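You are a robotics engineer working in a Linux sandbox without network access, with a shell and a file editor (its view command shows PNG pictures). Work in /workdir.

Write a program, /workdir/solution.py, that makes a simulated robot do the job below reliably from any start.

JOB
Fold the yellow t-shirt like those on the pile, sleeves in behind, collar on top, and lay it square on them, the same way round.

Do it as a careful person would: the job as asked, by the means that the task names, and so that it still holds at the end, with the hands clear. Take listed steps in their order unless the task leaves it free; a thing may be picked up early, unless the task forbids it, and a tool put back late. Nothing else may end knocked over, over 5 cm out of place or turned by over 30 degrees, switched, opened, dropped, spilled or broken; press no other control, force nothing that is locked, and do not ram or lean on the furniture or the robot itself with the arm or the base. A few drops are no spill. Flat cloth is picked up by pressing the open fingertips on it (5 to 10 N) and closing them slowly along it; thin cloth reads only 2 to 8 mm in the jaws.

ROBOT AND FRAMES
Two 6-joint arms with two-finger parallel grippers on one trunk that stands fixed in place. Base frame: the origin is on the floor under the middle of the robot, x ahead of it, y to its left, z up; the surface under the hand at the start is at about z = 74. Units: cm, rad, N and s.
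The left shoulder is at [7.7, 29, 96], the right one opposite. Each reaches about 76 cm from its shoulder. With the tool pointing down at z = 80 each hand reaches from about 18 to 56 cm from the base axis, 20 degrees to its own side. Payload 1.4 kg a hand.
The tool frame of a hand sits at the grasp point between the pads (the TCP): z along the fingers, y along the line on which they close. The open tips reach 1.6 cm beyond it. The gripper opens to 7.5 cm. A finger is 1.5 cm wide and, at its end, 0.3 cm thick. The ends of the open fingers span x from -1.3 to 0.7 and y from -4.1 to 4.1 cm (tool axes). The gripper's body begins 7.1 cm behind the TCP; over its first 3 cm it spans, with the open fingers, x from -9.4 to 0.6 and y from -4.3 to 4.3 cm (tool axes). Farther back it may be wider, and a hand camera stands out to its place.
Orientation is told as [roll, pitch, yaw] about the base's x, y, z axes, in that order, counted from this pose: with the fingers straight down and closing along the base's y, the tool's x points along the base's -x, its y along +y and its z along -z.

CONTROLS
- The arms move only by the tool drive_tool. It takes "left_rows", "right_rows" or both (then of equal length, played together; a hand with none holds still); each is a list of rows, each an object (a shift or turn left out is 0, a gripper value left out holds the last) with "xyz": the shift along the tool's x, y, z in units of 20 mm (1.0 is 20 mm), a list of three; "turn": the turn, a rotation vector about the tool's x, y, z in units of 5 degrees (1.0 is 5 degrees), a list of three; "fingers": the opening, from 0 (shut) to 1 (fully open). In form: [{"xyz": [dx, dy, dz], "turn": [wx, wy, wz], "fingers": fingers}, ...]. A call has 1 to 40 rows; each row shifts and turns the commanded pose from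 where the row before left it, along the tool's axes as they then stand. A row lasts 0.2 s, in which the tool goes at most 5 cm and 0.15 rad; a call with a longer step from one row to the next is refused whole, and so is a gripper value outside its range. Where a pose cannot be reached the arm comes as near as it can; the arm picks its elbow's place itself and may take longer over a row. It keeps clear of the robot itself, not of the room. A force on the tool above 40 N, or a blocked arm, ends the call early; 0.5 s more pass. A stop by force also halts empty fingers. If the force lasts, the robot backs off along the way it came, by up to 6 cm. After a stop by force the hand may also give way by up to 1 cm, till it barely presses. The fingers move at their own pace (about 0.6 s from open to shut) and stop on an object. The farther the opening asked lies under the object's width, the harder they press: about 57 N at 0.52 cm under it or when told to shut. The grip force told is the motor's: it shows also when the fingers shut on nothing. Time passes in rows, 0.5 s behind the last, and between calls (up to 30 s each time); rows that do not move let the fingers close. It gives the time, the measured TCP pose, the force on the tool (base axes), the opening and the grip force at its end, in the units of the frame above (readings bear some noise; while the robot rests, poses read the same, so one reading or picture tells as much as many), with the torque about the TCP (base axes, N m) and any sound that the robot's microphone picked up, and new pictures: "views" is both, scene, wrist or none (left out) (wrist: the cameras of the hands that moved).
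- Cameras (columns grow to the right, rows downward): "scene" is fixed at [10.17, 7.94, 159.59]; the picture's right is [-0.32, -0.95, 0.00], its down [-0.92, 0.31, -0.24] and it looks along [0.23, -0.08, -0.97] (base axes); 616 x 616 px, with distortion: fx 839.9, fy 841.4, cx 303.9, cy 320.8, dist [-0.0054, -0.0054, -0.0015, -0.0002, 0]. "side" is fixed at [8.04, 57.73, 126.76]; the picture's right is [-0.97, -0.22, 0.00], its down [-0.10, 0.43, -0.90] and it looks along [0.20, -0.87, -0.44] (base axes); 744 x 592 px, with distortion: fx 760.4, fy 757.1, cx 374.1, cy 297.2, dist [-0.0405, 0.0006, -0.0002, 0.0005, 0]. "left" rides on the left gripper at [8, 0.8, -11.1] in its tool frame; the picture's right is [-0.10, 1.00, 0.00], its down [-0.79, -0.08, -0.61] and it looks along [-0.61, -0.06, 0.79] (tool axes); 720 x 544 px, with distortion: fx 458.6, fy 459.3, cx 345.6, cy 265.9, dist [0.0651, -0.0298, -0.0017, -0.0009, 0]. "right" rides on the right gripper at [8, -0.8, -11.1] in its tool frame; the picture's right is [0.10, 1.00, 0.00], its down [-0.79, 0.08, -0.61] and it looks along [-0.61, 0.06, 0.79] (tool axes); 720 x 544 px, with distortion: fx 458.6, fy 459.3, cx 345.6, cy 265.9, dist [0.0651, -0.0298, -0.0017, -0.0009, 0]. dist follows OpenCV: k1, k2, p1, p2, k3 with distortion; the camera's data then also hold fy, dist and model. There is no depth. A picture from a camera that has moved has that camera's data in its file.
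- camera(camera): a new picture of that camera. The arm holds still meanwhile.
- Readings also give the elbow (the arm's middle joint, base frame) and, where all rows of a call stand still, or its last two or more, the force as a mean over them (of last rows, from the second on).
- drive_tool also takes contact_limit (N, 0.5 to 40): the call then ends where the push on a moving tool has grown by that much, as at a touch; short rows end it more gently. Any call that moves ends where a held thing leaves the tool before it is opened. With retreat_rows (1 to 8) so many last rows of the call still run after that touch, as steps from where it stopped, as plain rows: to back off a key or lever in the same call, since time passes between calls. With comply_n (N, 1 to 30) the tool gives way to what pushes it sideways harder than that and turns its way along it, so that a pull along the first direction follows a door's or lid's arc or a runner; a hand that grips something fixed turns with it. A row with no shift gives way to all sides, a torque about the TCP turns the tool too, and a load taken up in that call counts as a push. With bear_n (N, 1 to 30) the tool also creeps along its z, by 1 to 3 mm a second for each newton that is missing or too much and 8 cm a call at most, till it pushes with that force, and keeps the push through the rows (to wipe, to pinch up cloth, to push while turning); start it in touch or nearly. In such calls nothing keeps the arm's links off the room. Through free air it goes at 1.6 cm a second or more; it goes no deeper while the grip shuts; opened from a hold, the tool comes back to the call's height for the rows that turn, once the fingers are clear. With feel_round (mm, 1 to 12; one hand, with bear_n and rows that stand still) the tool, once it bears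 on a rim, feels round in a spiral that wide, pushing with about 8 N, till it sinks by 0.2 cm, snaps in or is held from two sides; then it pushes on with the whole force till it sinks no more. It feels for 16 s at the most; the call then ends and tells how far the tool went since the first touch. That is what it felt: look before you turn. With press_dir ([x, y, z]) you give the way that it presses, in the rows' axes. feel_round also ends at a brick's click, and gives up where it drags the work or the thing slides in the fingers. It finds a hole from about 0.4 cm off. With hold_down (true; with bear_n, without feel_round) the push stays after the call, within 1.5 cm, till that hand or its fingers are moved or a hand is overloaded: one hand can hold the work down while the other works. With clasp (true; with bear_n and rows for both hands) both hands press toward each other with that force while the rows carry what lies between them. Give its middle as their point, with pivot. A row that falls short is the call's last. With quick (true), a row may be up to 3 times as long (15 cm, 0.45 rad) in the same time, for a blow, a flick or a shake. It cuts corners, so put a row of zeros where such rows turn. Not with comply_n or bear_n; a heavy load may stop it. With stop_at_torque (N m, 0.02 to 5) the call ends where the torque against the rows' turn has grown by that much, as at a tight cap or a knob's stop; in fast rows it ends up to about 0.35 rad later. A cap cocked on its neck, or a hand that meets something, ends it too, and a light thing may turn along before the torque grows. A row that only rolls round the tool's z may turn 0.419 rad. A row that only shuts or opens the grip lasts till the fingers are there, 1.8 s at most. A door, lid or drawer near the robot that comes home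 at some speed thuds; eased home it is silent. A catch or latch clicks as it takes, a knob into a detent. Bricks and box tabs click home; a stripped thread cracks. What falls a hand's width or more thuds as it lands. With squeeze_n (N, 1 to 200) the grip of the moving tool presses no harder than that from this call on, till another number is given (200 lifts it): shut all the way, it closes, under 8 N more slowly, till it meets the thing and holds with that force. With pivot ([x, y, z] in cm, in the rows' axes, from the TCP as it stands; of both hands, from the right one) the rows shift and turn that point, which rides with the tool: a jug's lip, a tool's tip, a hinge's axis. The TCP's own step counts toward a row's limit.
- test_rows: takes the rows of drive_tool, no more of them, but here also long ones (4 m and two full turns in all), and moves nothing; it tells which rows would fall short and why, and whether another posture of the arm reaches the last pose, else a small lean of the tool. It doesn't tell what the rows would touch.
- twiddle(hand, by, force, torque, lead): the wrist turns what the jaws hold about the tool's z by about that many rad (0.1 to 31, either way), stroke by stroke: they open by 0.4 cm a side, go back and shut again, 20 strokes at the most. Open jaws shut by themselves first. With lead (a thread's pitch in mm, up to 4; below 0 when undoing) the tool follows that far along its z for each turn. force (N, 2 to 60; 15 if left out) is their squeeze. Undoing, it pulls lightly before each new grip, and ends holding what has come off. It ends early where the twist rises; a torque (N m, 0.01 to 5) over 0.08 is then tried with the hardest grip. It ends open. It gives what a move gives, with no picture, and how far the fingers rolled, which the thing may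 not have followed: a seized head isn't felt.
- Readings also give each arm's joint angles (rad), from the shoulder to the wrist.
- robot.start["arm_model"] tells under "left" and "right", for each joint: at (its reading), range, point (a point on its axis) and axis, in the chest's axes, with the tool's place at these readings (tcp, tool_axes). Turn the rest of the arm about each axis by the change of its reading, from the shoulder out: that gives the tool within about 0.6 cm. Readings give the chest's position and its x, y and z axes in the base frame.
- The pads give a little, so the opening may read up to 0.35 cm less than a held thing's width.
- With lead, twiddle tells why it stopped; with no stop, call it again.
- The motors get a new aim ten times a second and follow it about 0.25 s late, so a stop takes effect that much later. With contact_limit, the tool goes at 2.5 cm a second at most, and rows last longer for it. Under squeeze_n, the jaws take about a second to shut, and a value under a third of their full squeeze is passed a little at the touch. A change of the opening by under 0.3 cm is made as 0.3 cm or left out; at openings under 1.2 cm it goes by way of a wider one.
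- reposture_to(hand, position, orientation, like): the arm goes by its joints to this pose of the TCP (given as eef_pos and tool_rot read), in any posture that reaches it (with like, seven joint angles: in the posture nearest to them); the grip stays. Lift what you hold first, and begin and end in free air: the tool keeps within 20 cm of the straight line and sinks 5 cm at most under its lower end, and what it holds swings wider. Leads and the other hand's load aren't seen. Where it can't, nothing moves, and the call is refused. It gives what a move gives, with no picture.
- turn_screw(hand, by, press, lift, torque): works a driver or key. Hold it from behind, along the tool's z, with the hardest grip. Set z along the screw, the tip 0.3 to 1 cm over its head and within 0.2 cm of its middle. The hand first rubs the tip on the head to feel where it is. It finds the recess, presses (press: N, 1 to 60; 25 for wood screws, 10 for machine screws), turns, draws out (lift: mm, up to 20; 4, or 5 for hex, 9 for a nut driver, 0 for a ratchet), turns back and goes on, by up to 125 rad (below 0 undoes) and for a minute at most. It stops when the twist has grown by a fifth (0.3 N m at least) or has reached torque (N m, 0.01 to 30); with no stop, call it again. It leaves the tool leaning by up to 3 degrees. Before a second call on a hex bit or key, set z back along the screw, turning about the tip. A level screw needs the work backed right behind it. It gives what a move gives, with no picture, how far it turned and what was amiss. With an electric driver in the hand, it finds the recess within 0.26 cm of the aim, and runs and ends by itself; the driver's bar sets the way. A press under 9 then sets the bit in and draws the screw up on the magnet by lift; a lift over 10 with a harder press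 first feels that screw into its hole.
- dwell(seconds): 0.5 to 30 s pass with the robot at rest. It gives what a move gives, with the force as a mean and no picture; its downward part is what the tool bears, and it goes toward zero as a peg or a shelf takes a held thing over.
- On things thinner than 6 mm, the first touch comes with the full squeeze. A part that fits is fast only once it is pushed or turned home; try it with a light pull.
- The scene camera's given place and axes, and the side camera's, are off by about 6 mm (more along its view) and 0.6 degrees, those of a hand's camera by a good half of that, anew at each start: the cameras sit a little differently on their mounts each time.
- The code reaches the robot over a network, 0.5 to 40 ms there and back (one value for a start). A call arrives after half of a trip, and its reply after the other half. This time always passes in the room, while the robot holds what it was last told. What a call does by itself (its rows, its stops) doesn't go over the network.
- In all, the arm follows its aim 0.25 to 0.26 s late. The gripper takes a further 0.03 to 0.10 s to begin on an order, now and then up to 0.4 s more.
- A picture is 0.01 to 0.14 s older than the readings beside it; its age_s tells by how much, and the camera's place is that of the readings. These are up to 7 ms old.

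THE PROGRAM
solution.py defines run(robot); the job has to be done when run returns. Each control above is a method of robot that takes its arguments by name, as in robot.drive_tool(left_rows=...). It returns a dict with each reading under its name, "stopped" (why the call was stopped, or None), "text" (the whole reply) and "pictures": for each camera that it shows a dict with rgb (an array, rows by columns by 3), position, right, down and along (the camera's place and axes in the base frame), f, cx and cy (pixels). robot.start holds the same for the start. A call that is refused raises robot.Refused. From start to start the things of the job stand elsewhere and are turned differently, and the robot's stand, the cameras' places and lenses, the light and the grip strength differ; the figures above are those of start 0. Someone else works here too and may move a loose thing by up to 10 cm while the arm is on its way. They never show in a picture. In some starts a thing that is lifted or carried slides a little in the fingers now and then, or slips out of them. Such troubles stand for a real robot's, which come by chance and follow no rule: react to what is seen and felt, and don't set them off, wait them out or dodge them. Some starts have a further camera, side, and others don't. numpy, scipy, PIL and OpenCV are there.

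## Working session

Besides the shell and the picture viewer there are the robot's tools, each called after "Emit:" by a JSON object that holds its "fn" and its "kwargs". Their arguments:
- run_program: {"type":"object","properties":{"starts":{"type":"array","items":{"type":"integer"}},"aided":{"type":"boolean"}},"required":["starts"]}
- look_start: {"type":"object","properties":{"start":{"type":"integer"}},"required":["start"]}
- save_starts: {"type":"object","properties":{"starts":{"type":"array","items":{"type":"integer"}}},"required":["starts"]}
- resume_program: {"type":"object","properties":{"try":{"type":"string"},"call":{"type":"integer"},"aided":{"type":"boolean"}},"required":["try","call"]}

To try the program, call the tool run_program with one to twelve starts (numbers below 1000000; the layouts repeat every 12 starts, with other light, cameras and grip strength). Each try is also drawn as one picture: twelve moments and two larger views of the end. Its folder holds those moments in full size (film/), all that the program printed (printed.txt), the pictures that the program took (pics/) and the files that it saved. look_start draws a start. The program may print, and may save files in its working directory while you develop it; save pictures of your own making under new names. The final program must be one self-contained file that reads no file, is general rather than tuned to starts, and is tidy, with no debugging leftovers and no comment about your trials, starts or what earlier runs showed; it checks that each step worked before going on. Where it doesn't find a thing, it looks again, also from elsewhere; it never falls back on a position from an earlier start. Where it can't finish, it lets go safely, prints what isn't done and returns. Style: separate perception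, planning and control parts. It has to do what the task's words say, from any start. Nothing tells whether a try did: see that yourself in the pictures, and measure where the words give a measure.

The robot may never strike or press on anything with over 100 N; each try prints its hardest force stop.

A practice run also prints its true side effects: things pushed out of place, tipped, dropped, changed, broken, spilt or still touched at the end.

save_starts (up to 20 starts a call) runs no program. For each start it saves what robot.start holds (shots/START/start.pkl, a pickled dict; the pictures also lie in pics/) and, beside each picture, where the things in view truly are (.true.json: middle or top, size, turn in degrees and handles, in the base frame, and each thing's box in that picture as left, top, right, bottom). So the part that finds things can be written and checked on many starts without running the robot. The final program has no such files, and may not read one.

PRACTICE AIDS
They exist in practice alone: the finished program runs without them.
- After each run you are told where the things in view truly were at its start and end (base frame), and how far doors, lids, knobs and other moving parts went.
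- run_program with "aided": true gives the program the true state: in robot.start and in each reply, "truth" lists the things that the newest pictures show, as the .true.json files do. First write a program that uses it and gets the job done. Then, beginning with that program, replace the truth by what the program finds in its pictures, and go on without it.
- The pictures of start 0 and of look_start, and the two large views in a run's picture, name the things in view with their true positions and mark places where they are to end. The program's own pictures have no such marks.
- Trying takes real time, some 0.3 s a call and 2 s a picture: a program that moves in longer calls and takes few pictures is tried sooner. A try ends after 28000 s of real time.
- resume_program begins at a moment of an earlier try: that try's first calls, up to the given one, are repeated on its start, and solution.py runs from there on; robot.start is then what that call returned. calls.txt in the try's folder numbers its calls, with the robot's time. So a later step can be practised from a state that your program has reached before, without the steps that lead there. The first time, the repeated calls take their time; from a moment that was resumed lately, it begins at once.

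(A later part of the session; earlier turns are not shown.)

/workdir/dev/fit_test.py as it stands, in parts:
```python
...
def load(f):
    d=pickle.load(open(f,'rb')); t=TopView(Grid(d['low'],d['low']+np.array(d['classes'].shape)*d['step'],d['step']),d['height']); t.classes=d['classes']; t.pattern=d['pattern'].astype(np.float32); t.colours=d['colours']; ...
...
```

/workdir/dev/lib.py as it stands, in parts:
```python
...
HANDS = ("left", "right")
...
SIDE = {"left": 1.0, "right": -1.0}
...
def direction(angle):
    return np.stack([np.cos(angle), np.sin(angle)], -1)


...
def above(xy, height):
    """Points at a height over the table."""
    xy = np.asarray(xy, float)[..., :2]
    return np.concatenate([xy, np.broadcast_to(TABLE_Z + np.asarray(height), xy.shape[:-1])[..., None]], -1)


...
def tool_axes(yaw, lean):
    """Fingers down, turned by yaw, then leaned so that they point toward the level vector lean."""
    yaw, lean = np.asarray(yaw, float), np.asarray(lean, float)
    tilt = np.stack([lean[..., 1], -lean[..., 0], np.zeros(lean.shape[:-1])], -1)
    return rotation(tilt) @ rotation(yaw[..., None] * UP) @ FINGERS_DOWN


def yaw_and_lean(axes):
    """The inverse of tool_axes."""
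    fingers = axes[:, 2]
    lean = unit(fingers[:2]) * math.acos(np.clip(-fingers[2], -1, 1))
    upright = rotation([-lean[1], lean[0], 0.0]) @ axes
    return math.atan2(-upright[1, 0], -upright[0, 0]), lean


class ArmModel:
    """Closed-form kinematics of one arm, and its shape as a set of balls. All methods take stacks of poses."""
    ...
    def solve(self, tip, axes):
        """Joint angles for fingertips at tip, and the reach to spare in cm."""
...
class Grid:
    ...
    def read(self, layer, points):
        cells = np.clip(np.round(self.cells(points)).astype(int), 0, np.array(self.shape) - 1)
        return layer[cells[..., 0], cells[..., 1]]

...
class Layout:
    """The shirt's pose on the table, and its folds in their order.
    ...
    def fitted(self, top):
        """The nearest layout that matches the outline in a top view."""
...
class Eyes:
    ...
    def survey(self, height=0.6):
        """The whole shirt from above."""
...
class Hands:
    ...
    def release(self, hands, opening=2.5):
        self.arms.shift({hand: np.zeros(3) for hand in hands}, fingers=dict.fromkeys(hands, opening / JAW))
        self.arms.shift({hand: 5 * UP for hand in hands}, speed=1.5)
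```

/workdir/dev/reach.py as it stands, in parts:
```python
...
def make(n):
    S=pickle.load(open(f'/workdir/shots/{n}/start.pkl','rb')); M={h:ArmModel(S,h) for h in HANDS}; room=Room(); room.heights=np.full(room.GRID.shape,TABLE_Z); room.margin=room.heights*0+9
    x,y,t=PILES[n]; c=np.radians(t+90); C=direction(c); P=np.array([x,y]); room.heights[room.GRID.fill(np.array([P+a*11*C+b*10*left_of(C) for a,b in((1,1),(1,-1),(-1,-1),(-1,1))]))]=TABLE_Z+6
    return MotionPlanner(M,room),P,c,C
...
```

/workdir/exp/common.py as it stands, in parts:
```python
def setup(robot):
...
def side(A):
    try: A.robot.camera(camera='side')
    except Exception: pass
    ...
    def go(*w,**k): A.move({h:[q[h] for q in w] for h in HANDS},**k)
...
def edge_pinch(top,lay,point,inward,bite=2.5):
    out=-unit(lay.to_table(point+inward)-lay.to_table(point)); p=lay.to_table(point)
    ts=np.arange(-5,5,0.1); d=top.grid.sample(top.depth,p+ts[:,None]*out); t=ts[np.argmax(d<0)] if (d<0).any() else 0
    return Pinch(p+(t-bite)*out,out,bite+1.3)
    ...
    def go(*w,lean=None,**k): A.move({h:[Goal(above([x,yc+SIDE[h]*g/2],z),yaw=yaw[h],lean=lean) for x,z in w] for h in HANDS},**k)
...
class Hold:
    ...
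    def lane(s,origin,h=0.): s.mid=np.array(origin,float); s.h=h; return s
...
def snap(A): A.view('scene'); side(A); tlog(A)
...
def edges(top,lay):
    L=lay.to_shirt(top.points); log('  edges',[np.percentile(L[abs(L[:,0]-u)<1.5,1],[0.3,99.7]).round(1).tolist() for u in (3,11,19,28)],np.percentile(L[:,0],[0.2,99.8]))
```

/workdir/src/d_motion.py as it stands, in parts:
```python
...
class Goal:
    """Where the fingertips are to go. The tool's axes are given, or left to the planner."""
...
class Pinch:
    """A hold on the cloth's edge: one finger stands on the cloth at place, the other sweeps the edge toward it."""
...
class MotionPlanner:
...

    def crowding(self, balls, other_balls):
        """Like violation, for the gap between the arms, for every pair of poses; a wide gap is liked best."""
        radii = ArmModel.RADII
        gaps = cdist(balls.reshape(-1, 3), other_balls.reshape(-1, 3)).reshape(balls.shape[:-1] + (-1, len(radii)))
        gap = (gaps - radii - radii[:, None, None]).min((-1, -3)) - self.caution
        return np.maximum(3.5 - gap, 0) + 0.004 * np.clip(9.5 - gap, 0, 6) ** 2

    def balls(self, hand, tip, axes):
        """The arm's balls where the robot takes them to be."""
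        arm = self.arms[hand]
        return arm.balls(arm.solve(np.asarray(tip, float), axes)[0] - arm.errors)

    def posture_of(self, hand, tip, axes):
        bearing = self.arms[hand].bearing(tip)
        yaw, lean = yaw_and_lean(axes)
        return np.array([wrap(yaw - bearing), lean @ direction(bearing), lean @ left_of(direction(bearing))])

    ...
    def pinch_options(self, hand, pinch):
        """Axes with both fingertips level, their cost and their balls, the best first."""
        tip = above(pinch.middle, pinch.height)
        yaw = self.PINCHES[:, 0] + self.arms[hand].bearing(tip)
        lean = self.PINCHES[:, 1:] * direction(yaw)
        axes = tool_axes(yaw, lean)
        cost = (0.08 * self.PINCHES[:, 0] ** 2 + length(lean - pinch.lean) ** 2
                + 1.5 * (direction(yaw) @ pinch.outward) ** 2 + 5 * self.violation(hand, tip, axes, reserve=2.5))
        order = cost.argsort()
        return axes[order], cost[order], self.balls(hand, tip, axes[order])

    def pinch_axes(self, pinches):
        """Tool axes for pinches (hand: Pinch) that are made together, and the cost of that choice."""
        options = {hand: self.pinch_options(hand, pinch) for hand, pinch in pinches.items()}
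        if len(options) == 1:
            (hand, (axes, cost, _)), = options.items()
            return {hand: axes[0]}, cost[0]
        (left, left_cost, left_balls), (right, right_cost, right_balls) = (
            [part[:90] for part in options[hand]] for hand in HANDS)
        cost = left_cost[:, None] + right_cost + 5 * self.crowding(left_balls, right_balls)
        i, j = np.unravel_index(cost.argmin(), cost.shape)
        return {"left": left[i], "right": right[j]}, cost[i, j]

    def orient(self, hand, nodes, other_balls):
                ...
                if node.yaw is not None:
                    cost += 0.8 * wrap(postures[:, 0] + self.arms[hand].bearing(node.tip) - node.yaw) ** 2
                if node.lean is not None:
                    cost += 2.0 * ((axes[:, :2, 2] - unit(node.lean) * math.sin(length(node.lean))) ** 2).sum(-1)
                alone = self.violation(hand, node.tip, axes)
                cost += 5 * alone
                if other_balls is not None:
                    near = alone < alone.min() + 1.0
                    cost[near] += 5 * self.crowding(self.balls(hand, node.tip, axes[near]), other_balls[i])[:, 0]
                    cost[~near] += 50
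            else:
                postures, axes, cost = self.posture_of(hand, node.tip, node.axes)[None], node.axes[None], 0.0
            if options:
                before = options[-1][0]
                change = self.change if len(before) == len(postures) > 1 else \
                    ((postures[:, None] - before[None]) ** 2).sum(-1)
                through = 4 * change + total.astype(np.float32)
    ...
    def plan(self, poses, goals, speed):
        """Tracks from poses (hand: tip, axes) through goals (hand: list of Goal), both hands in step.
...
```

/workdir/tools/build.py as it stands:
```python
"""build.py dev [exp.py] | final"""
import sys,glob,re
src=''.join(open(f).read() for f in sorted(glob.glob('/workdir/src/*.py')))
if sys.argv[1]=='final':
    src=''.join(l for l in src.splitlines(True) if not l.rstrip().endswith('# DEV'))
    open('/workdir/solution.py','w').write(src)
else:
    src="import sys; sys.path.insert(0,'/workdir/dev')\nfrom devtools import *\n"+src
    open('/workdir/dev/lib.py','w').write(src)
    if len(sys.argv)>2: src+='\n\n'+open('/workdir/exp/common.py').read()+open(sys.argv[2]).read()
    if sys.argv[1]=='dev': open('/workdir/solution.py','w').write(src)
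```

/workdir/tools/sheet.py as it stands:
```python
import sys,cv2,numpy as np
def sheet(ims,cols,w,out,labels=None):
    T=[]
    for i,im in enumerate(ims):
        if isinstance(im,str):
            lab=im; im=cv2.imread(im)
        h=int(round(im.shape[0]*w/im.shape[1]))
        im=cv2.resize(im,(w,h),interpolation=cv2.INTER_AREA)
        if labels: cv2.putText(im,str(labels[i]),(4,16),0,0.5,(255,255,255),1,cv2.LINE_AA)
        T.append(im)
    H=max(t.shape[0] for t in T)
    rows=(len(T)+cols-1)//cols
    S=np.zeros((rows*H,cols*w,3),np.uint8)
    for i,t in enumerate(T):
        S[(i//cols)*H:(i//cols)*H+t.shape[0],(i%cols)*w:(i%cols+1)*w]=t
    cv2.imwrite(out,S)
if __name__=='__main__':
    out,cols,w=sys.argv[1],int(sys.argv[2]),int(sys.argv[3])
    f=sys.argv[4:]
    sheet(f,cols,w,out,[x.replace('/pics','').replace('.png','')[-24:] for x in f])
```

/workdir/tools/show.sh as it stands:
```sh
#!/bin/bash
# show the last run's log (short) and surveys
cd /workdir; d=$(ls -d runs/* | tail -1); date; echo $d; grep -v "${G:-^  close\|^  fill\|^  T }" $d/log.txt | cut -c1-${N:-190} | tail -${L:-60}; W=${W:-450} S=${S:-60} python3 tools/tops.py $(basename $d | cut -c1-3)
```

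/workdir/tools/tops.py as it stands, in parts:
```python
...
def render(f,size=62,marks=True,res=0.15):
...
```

View /workdir/v/b.jpg

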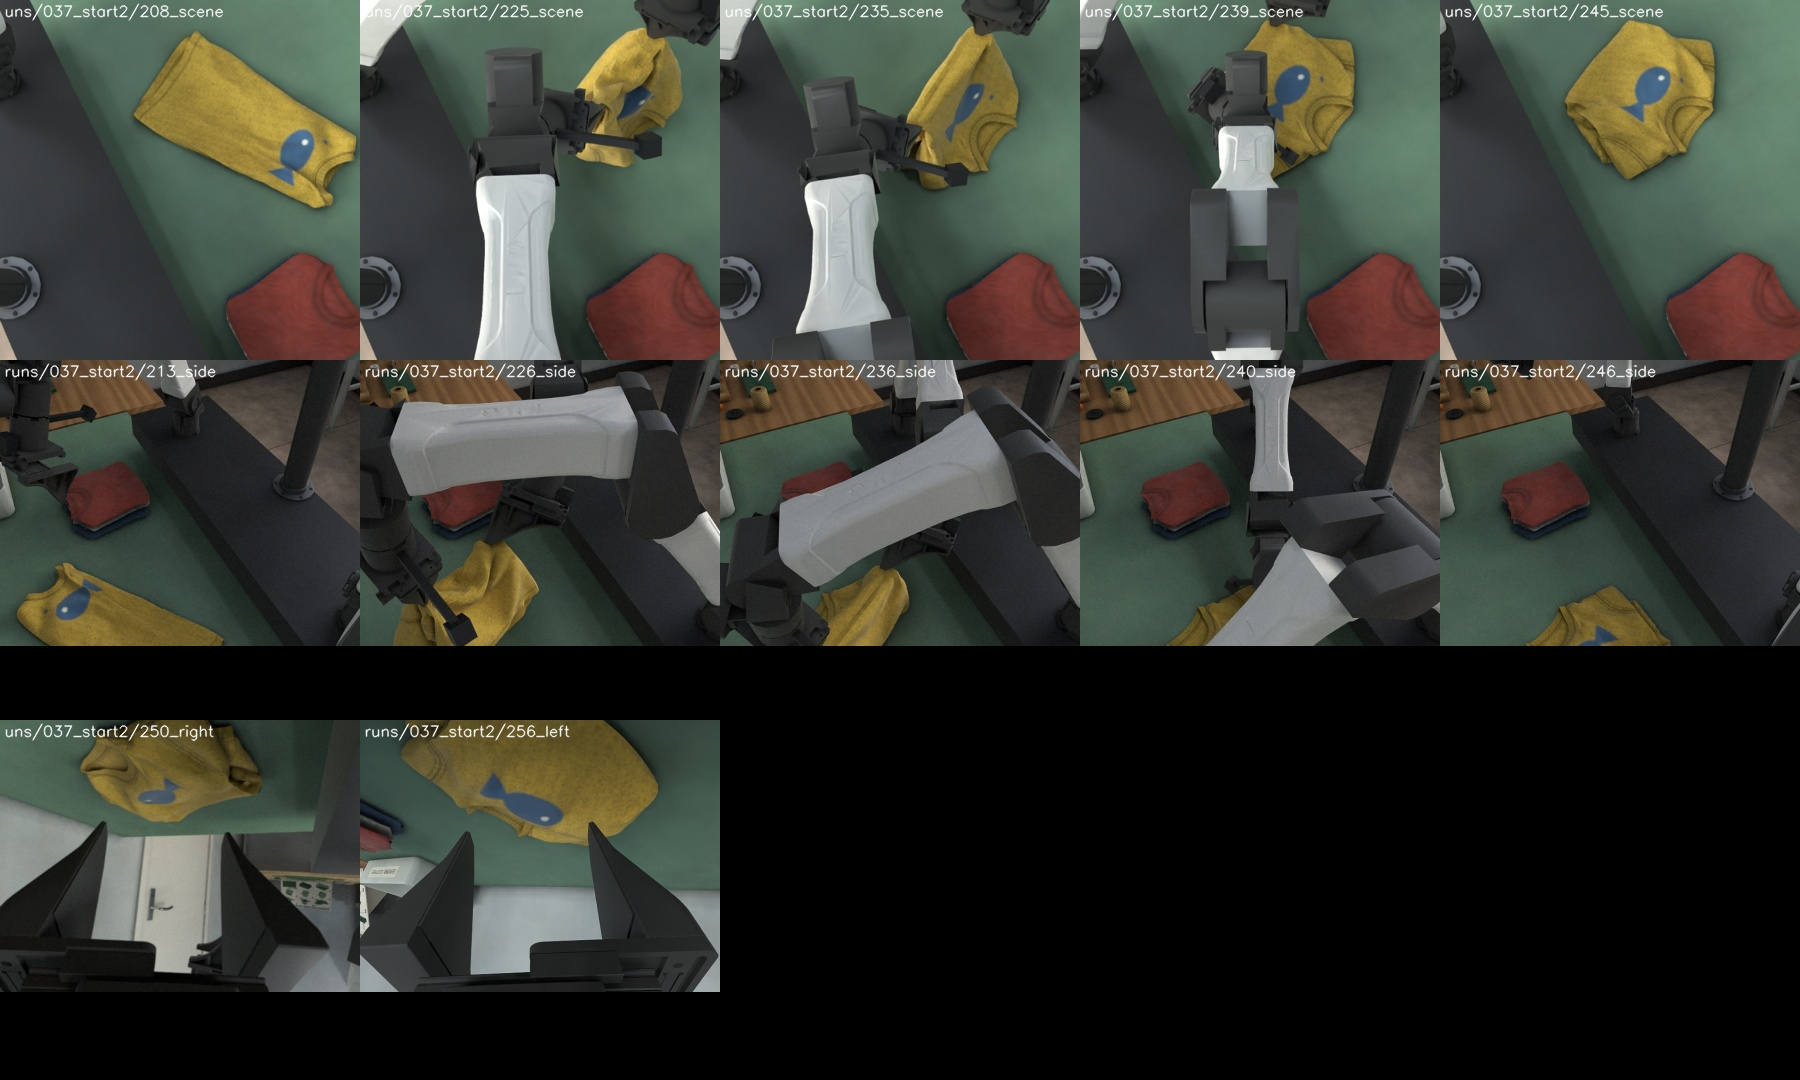

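View /workdir/v/a.jpg

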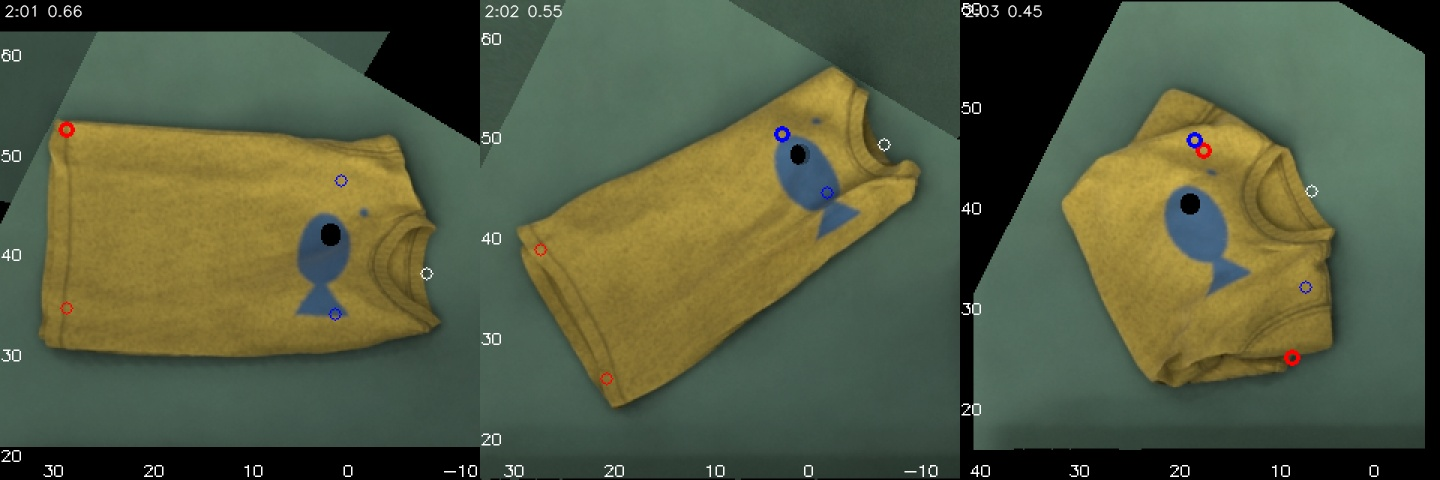

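```bash
cd /workdir && grep "^t=\|gap" runs/037_start2/log.txt | tail -32 | cut -c1-200 | head -26;  cut -c1-60 runs/037_start2/calls.txt | awk '$2>326 && $2<345'
```

```text
t=325.7 (2s) l:[ 28.4 44.3 100. ] e[0.4 0.3 0. ] 1.1d F[-2. -0. -1.] w7.47 r:[ 28.5 -44.2 99.9] e[ 0.5 -0.2 -0.1] 1.4d F[-3. 2. -1.] w7.5  
t=329.2 (3s) r:[ 43.4 -10.5 94.8] e[-0.6 -0.4 0.1] 1.2d F[-1. -0. 1.] w7.5  
t=329.9 (0s) r:[ 43.9 -10.2 94.8] e[-0.1 -0.2 0.1] 0.6d F[-0. -0. 0.] w7.5  
t=335.9 (5s) l:[47.4 14.8 79. ] e[-0.6 0.4 0.2] 1.7d F[0. 1. 1.] w7.47 r:[33.2 5.6 79.2] e[ 0.1 -0.5 0.4] 1.2d F[-0. 0. 1.] w7.5  {'the left forearm leant on something, up to 19 N': ''}
t=336.6 (0s) l:[47.8 14.6 79. ] e[-0.2 0.2 0.2] 1.0d F[ 0. -0. 0.] w7.47 r:[33.4 5.8 78.9] e[ 0.2 -0.3 0.1] 1.0d F[-0. -0. 0.] w7.5  
t=337.9 (2s) l:[47.9 14. 76.8] e[-0.3 0.4 -0. ] 1.1d F[-3. 2. -0.] w3.78 r:[33.5 5.9 77. ] e[ 0.2 -0.3 0.2] 0.9d F[-0. 0. 2.] w3.81  
t=342.0 (10s) l:[47. 13.4 74.5] e[0.6 0.4 0. ] 2.1d F[4. 1. 8.] w0.19  
t=346.1 (11s) r:[34.9 6.6 75.3] e[ 0.2 -0.9 -0. ] 2.5d F[-4. -4. 7.] w0.19  
t=349.4 (11s) l:[46.3 13.6 96.4] e[-0.1 0.1 -0.6] 1.7d F[ 2. -0. -1.] w0.19 r:[34.8 7.2 96. ] e[ 0.  0.1 -0.7] 1.2d F[0. 0. 0.] w0.19  
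  gap 13.2 13.1
t=350.2 (3s) l:[47. 13.7 96.7] e[ 0.2 -0.1 -0.3] 0.9d F[-4. 1. -2.] w0.19 r:[34.2 6.7 95.9] e[-0.1 -0.1 -0.7] 0.5d F[1. 3. 0.] w0.19  
  gap 14.4 14.6
t=350.9 (2s) l:[47.5 14. 96.8] e[ 0.2 -0.1 -0.3] 0.8d F[-5. 0. -2.] w0.19 r:[33.7 6.4 95.8] e[-0. -0.1 -0.7] 0.8d F[ 2. 3. -1.] w0.19  
  gap 15.6 15.8
t=351.6 (2s) l:[48. 14.3 96.8] e[ 0.1 -0.1 -0.3] 0.8d F[-5. 1. -2.] w0.19 r:[33.2 6.2 95.9] e[ 0. -0. -0.6] 0.9d F[ 2. 3. -0.] w0.19  
  gap 16.8 16.9
t=352.4 (2s) l:[48.4 14.4 96.8] e[-0. -0.3 -0.3] 0.9d F[-5. 1. -2.] w0.19 r:[32.7 5.9 95.9] e[ 0. -0. -0.5] 0.8d F[2. 2. 0.] w0.19  
  gap 18.0 17.8
t=353.1 (2s) l:[48.6 14.6 96.8] e[-0.4 -0.4 -0.3] 1.5d F[-7. -0. -2.] w0.19 r:[32.4 5.6 96. ] e[ 0.2 -0. -0.5] 0.8d F[3. 4. 1.] w0.19  
  gap 19.2 18.5
t=353.8 (2s) l:[48.9 14.8 96.8] e[-0.5 -0.4 -0.3] 1.8d F[-3. -1. -0.] w0.19 r:[31.9 5.2 96. ] e[ 0.2 -0.1 -0.4] 0.9d F[4. 4. 0.] w0.19  
  gap 20.3 19.5
t=355.4 (4s) l:[45.6 19.2 88.5] e[-0.6 -0.1 -0.4] 2.0d F[ 2. -1. -0.] w0.19 r:[29.9 9.2 88.5] e[ 0.1 -0.6 -0.4] 1.5d F[-0. -2. 0.] w0.19  
t=358.1 (10s) l:[39.8 30.5 77.1] e[-0.2 -0.1 0.1] 1.3d F[ 0. -1. -0.] w0.19 r:[24.2 20.7 76.4] e[ 0.5 -0.4 -0.4] 2.0d F[-1. -2. 1.] w0.19  
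t=359.1 (5s) l:[40.3 30.6 76.8] e[ 0.3 -0.1 -0.2] 0.3d F[ 2. -0. 0.] w2.48 r:[23.7 21.2 76.7] e[-0.  0.1 -0. ] 0.9d F[-2. -3. 2.] w2.48  
t=360.4 (3s) l:[40.6 30.5 81.4] e[ 0.5 -0.2 -0.5] 0.8d F[ 1. -0. -0.] w2.48 r:[23.8 21.3 81.3] e[ 0.1 0.2 -0.5] 1.2d F[-0. 1. -1.] w2.48  
173 326.2 s test_rows
174 329.2 s drive_tool
175 329.9 s drive_tool
176 329.9 s camera
177 330.3 s camera
178 330.9 s test_rows
179 335.9 s drive_tool
180 336.6 s drive_tool
181 336.6 s camera
182 336.7 s camera
183 337.9 s drive_tool
184 342.0 s drive_tool
```

```bash
cd /workdir && python3 - <<'E'
p='src/d_motion.py'; s=open(p).read()
old=s[s.index("    def crowding(self"):s.index("    def posture_of(")]
new='''    def crowding(self, balls, other_balls):
        """Like violation, for the gap between the arms, for every pair of poses; a wide gap is liked best."""
        radii, gap = ArmModel.RADII, np.inf
        for mine, others in zip(balls, other_balls):
            gaps = cdist(mine.reshape(-1, 3), others.reshape(-1, 3)).reshape(mine.shape[:-1] + (-1, len(radii)))
            gap = np.minimum(gap, (gaps - radii - radii[:, None, None]).min((-1, -3)) - self.caution)
        return np.maximum(3.5 - gap, 0) + 0.004 * np.clip(9.5 - gap, 0, 6) ** 2

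    def balls(self, hand, tip, axes):
        """The arm's balls: first where they truly are, then where the robot takes them to be."""
        arm = self.arms[hand]
        joints = arm.solve(np.asarray(tip, float), axes)[0]
        return arm.balls(np.array([joints, joints - arm.errors]))

'''
s=s.replace(old,new)
s=s.replace("""        return axes[order], cost[order], self.balls(hand, tip, axes[order])""","""        return axes[order], cost[order], self.balls(hand, tip, axes[order])""")
s=s.replace("order = cost.argsort()","order = cost.argsort()[:100]")
s=s.replace("""(
            [part[:90] for part in options[hand]] for hand in HANDS)""","(options[hand] for hand in HANDS)")
s=s.replace("other_balls[i])[:, 0]","other_balls[:, i])[:, 0]")
open(p,'w').write(s)
E
python3 tools/build.py lib; python3 - <<'E'
import sys,time; sys.path[:0]=['/workdir/dev']
from reach import *
pl,*_=make(2); st=pickle.load(open('/workdir/runs/035_start2/state.pkl','rb'))
for h in HANDS: pl.arms[h].errors=st['errors'][h][:6]
poses={h:(np.array([28.,44*SIDE[h],100]),tool_axes(-0.6*SIDE[h],np.zeros(2))) for h in HANDS}
pin={'left':Pinch(np.array([46.3,13.5]),direction(0.5)),'right':Pinch(np.array([34.8,7]),-direction(0.5))}
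ax,c=pl.pinch_axes(pin); print(c,[np.degrees(np.r_[yaw_and_lean(a)[0],yaw_and_lean(a)[1]]) for a in ax.values()])
t=time.time(); tr,v=pl.plan(poses,{h:[Goal(above(p.middle,13),ax[h]),Goal(above(p.middle,5),ax[h])] for h,p in pin.items()},4); print(v,time.time()-t)
P={h:[np.array(x) for x in zip(*(r[:2] for r in tr[h]))] for h in HANDS}; B={h:pl.balls(h,*P[h]) for h in HANDS}; r=ArmModel.RADII
for k in range(len(tr['left'])):
    o=''
    for f in (0,1):
        d=cdist(B['left'][f,k],B['right'][f,k])-r-r[:,None]; o+=f' {d.min():.1f} {np.unravel_index(d.argmin(),d.shape)}'
    if k>12: print(k,o)
E
```

```text
0.5887287371131497 [array([-70.4,   2. ,  -5.7]), array([133. ,  12.3, -13.2])]
0.8965010670351851 0.587540864944458
13  4.0 (3, 7) 4.2 (3, 7)
14  5.7 (3, 7) 5.4 (3, 7)
15  5.2 (1, 4) 5.1 (3, 7)
16  2.7 (1, 4) 3.6 (1, 4)
17  3.5 (1, 4) 4.4 (1, 4)
18  4.4 (1, 4) 5.3 (1, 4)
19  5.5 (1, 4) 6.4 (1, 4)
```

```bash
cd /workdir && python3 - <<'E'
p='src/d_motion.py'; s=open(p).read()
s=s.replace("radii, gap = ArmModel.RADII, np.inf","radii, gap = ArmModel.RADII + 1.3 * (ArmModel.BALLS[:, 0] < 6), np.inf")
open(p,'w').write(s)
E
cat > exp/e9.py <<'E'
def main(robot):
    A,E,Hd,room=setup(robot)
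    top=E.survey(); lay=Layout(np.array([40,11.]),-np.pi/2+0.65,np.array([[-np.pi/2,8.5],[np.pi/2,8.5]])).fitted(top); log(lay); edges(top,lay)
    pin={'left':edge_pinch(top,lay,np.array([33.,8]),np.array([0,-1.])),'right':edge_pinch(top,lay,np.array([33.,-8]),np.array([0,1.]))}
    H=Hold(A,Hd,top,pin); H.g+=2.5; H.go((-1,8),(-8,20)); snap(A); H.go((-14,30),(-16,37)); snap(A)
    H.lane((47,10),0.0); H.go((-1,37)); snap(A)
    H.go((-2,33),(-9,26),(-19,17)); snap(A); H.go((-17,15),(-10,11),(-2,3.5)); snap(A); Hd.release(HANDS)
    top=E.survey(1.5); side(A)
E
python3 tools/build.py dev exp/e9.py; cut -c1-60 runs/037_start2/calls.txt | awk '$2>322 && $2<327'
```

```text
170 322.2 s test_rows
171 325.7 s drive_tool
172 325.8 s camera
173 326.2 s test_rows
```

Emit:
{"fn": "resume_program", "kwargs": {"try": "037_start2", "call": 171, "aided": true}}

```text
start 2: the program ran to its end; ended at 370 s after 39 calls; force stops 0; side effects: given pile was pushed out of place; picture: runs/038_start2/film.png
truly, at the start (base frame, cm): yellow t-shirt middle [36.7, 1.5, 76.2], its own corners (two of the hem, then the upper outer ends) [[32.2, -4.2, 75.7], [31.8, -1.0, 74.1], [37.6, -1.3, 74.1], [29.4, 10.5, 74.1]], the middle of its top edge [39.8, 3.7, 74.4], 23% lying open; folded red t-shirt middle [31.5, -24.2, 79.1], turned -86.0 degrees; folded white t-shirt middle [31.4, -24.6, 77.0], turned -85.0 degrees; folded blue t-shirt middle [32.0, -24.2, 75.0], turned -88.0 degrees
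truly, at the end (base frame, cm): yellow t-shirt middle [38.0, 9.7, 75.5], its own corners (two of the hem, then the upper outer ends) [[44.0, 22.5, 74.2], [43.0, 2.0, 74.2], [33.5, -1.8, 74.1], [35.3, 16.7, 74.8]], the middle of its top edge [48.2, 7.6, 74.2], 37% lying open; folded white t-shirt middle [30.5, -24.9, 77.0], turned -83.0 degrees; folded red t-shirt middle [37.0, -23.5, 79.1], turned -76.0 degrees; folded blue t-shirt middle [31.5, -24.2, 75.0], turned -87.0 degrees; twine spool middle [35.8, -79.5, 77.7], turned -90.0 degrees
```

```bash
cd /workdir && G="^  fill\|^  gap\|^t=" W=480 S=48 L=40 tools/show.sh; grep leant runs/*/log.txt | tail -1 | cut -c1-30; d=$(ls -d runs/* | tail -1); python3 tools/sheet.py v/b.jpg 6 320 $(ls $d/pics/*scene.png | tail -6) $(ls $d/pics/*side.png | tail -6)
```

```text
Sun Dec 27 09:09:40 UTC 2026
runs/038_start2
resumed /workdir/runs/037_start2/cmd.jsonl
  T [[39.0, 27.4, 74.2], [26.1, 20.9, 74.2], [50.6, 3.4, 75.4], [44.6, -1.1, 74.1]] [49.5, -6.8, 74.2] 0.55 76.7
  SURVEY 1 area 678 t 330.5
Layout(middle=array([41.5,  9.1]), turn=-1.0410433921219258, folds=array([[-1.5,  9. ],
       [ 1.5,  8.9]]), misfit=0.29599817126605793)
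  edges [[-10.5, 9.8], [-10.1, 9.7], [-9.1, 8.7], [-8.0, 8.3]] [-0.3 37.8]
  pinch {'left': (array([53.6, -0. ]), -61.0, array([ 14.8, -26.1])), 'right': (array([44.1, -5.6]), -67.0, array([-11.6,  27.7]))} 0.99
  close left [-0.6  0.4] 0.19
  close right [-0.1 -1.2] 0.68
  HOLD 11.0 [0.4, 0.25]
  lean [array([ 11.6, -21.5]), array([ 1.5, 39.6])]
  T [[40.1, 25.4, 74.2], [28.3, 18.7, 74.2], [37.8, -4.0, 78.3], [52.4, 6.2, 81.6]] [46.8, -0.6, 91.6] 0.42 94.8
  lean [array([ 28.2, -25.8]), array([ 0. , 45.7])]
  T [[46.7, 20.1, 79.1], [34.7, 5.2, 78.8], [35.7, 3.1, 96.8], [49.8, 12.9, 98.9]] [43.1, 7.2, 108.5] 0.16 112.2
  lean [array([ 29.8, -24.6]), array([ 9.8, 44.5])]
  T [[45.3, 21.5, 79.4], [46.3, 1.5, 78.4], [46.6, -1.8, 96.6], [49.7, 15.4, 99.3]] [49.0, 7.1, 109.9] 0.14 112.8
  lean [array([  3.1, -18.2]), array([ 8.2, 37.7])]
  T [[42.4, 22.0, 74.4], [41.3, 2.2, 74.5], [30.7, -1.1, 75.9], [30.4, 17.1, 80.4]] [31.1, 8.7, 90.4] 0.33 92.6
  lean [array([  6.9, -17.1]), array([18.3, 34. ])]
  T [[43.9, 22.5, 74.2], [42.9, 2.1, 74.1], [33.4, -1.8, 74.1], [35.3, 16.7, 74.8]] [47.7, 7.4, 77.5] 0.36 79.4
  T [[44.0, 22.5, 74.2], [43.0, 2.0, 74.2], [33.5, -1.8, 74.1], [35.3, 16.7, 74.8]] [48.2, 7.6, 74.2] 0.37 79.3
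  SURVEY 2 area 440 t 369.5
runs/037_start2/log.txt:t=335.
```

View /workdir/v/b.jpg

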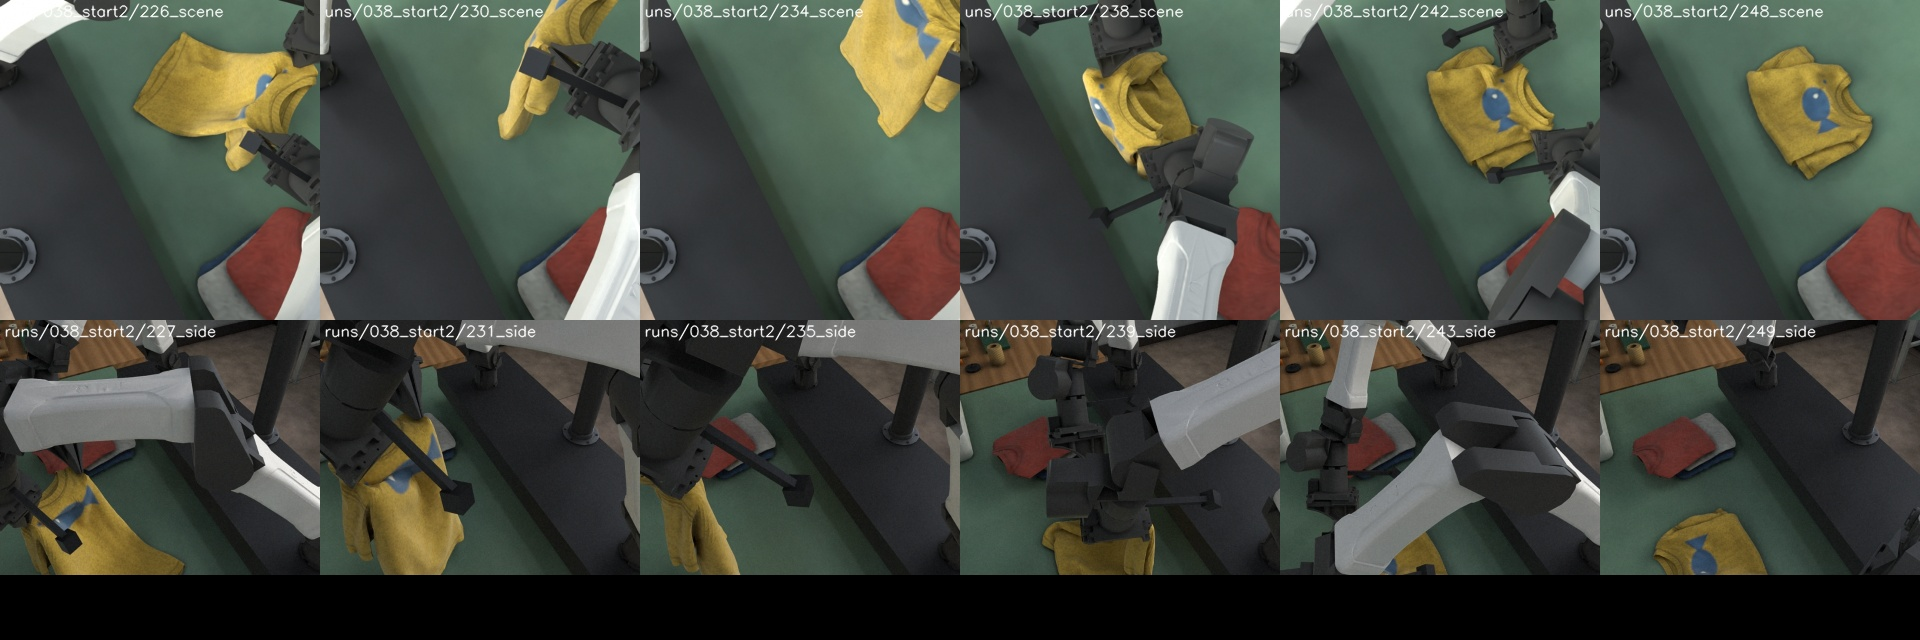

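```bash
cd /workdir && cat tools/tops.py | head -30; for r in 020 021 022 023 024 025 026 027 028 029 030 031; do echo "$r: $(ls runs/${r}_start2/top*.pkl 2>/dev/null | wc -l) $(sed -n '/^def main/,$p' runs/${r}_start2/solution.py | tail -n +2 | tr '\n' ' ' | sed 's/  */ /g' | cut -c40-420)"; done
```

```text
"""tops.py run [starts] : sheet of surveys, one row per start"""
import sys,glob,pickle,cv2,numpy as np,re,os
sys.path.insert(0,'/workdir/tools'); from sheet import sheet
def render(f,size=62,marks=True,res=0.15):
    d=pickle.load(open(f,'rb')); im=d['colours']; st=d['step']; n=int(size/st)
    c=np.argwhere(d['classes']==3); ctr=(c.min(0)+c.max(0))//2 if len(c) else np.array(im.shape[:2])//2
    P=np.pad(im,((n,n),(n,n),(0,0))); lo=ctr-n//2; o=P[lo[0]+n:lo[0]+2*n,lo[1]+n:lo[1]+2*n][::-1,::-1,::-1].copy(); low=d['low']+lo*st
    o=np.clip(o*(150/max(np.percentile(o[...,2],90),60)),0,255).astype(np.uint8)
    px=lambda p:(int(n-1-(p[1]-low[1])/st),int(n-1-(p[0]-low[0])/st))
    for v in range(-60,100,10):
        cv2.putText(o,str(v),(px([0,v])[0]-8,n-3),0,0.35,(255,255,255)); cv2.putText(o,str(v),(0,px([v,0])[1]+3),0,0.35,(255,255,255))
    y=[t for t in (d['truth'] or []) if 'yellow' in t['name']]; lab=''
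    if y and marks:
        for p,col in zip(y[0]['own_corners']+[y[0]['neck']],[(0,0,255)]*2+[(255,0,0)]*2+[(255,255,255)]): cv2.circle(o,px(p),4,col,1 if p[2]<74.35 else 2)
        lab=str(y[0]['lies_open'])
    for p in d.get('marks',[]): cv2.drawMarker(o,px(p),(255,0,255),cv2.MARKER_CROSS,10,2)
    return o,lab
if __name__=='__main__':
    run=sys.argv[1]; w=int(os.environ.get('W',250)); size=float(os.environ.get('S',56)); sel=os.environ.get('K')
    dirs=sorted(glob.glob(f'/workdir/runs/{run}_start*'),key=lambda d:int(d.split('start')[-1]))
    if len(sys.argv)>2: dirs=[d for d in dirs if d.split('start')[-1] in sys.argv[2:]]
    rows=[eval(f"sorted(glob.glob(d+'/top*.pkl'))[{sel or ':'}]") for d in dirs]; m=max(map(len,rows)); T=[];L=[]
    cols=int(os.environ.get('C',0))
    for d,r in zip(dirs,rows):
        for k in range(len(r) if cols else m):
            if k<len(r): o,lab=render(r[k],size); T.append(o); L.append(d.split('start')[-1]+':'+r[k][-6:-4]+' '+lab)
            else: T.append(np.zeros((9,9,3),np.uint8)); L.append('')
    sheet(T,cols or m,w,'/workdir/v/a.jpg',L)
020: 1 () top=E.survey(); lay=R.layout(top); log(lay) side_lay(A,Hd,top,lay,32,12) top=E.survey(); lay=R.layout(top); log(lay) far_fold(A,Hd,top,lay) top=E.survey(); side(A) 
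021: 3 () top=E.survey(); lay=R.layout(top); log(lay) side_lay(A,Hd,top,lay,32,12) top=E.survey(); lay=R.layout(top); log(lay) far_fold(A,Hd,top,lay) top=E.survey(); side(A) 
022: 3 () top=E.survey(); lay=R.layout(top); log(lay) side_lay(A,Hd,top,lay,33,12,fold=False) top=E.survey(); lay=R.layout(top); log(lay) far_fold(A,Hd,top,lay) top=E.survey() 
023: 2 () top=E.survey(); lay=R.layout(top); log(lay) side_lay(A,Hd,top,lay,24,12) top=E.survey(); lay=R.layout(top); log(lay) far_fold(A,Hd,top,lay) top=E.survey(); side(A) 
024: 3 () top=E.survey(); lay=R.layout(top); log(lay) side_lay(A,Hd,top,lay,24,10.5) top=E.survey(); lay=R.layout(top); log(lay) far_fold(A,Hd,top,lay) top=E.survey(); side(A) 
025: 2 () top=E.survey(); lay=R.layout(top); log(lay) first_fold(A,Hd,top,lay,28,10.5) top=E.survey(); lay=R.layout(top); log(lay); side(A) 
026: 4 () top=E.survey(); lay=R.layout(top); log(lay) first_fold(A,Hd,top,lay,28,12) top=E.survey(); lay=R.layout(top); log(lay) far_fold(A,Hd,top,lay) top=E.survey(); side(A) half_fold(A,Hd,top,lay) top=E.survey(); side(A) 
027: 1 () top=E.survey(); lay=R.layout(top); log(lay) go,pin=first_hang(A,Hd,top,lay,12) for w in (((62,34),(46,22),(32,20)),((33,18.5),(38,13)),((43,8),),((50,3),)): go(*w,speed=2.5); A.view('scene'); side(A); tlog(A) Hd.release(pin) top=E.survey(); side(A) 
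028: 2 () top=E.survey(); lay=R.layout(top); log(lay) go,pin=first_hang(A,Hd,top,lay,12) for w in (((62,34),(46,22),(32,20)),((33,18.5),(38,13)),((43,8),),((50,3),)): go(*w,speed=2.5); A.view('scene'); side(A); tlog(A) Hd.release(pin) top=E.survey(); side(A) 
029: 2 () top=E.survey(); lay=R.layout(top); log(lay) go,pin=first_hang(A,Hd,top,lay,12,flap=5.2,lean=0.5,xh=50); L=23.6; inward=np.array([-0.5,0]) for k,(ex,dx) in enumerate(((4.5,0),(3,0),(4.5,3),(2,0))): if k: go((46,20),(50,36),speed=3) z=L-ex; go((48,34),(36,z+2),(26,z),speed=2.5); tlog(A) go((27,z-1),(32+dx,z-6),(37+dx,z-11),speed=2.5,lean=inward); tlog(A) go((40+dx/2,4.5),(46,2.
030: 5 () top=E.survey(); lay=R.layout(top); log(lay) first_fold(A,Hd,top,lay,27,13) top=E.survey(); lay=R.layout(top); log(lay) far_fold(A,Hd,top,lay) top=E.survey(); side(A) half_one(A,Hd,top,lay,'left') top=E.survey(1.5); side(A) carry(A,Hd,top,lay.axis,np.array([31.5,-24.2]),np.radians(4)) top=E.survey(7.5); side(A) 
031: 3 () top=E.survey(); lay=R.layout(top); log(lay) first_fold(A,Hd,top,lay,28,13) top=E.survey(); lay=R.layout(top); log(lay) s=min((1,-1),key=lambda s:lay.to_table(Shirt.CUFF*[1,s])[0]) H=Hold(A,Hd,top,fold_pinches(A,top,lay,s,1.6)).lane((46,12)); L=21.3 for k,(ex,dx) in enumerate(((5.5,0),(5.5,3),(4,0),(4,2),(3,0))): H.go((-4,12),(6,33),speed=3) if k==0: H.stretch() z=L-ex; H.go((
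```

```bash
cd /workdir && cat > tools/pick.py <<'E'
"""pick.py cols width size run_start:no ..."""
import sys,glob; sys.path.insert(0,'/workdir/tools')
from tops import *
T=[];L=[]
for a in sys.argv[4:]:
    r,k=a.split(':'); r=r if '_' in r else r+'_start*'; r=r.replace('_','_start') if 'start' not in r else r
    o,lab=render(glob.glob(f'/workdir/runs/{r}/top{int(k):02d}.pkl')[0],float(sys.argv[3])); T.append(o); L.append(a+' '+lab)
sheet(T,int(sys.argv[1]),int(sys.argv[2]),'/workdir/v/a.jpg',L)
E
python3 tools/pick.py 4 420 48 021:3 024:2 024:3 026:2 026:3 030:2 030:3 030:4 030:5 031:2 031:3 038:2
```

```text
(no output)
```

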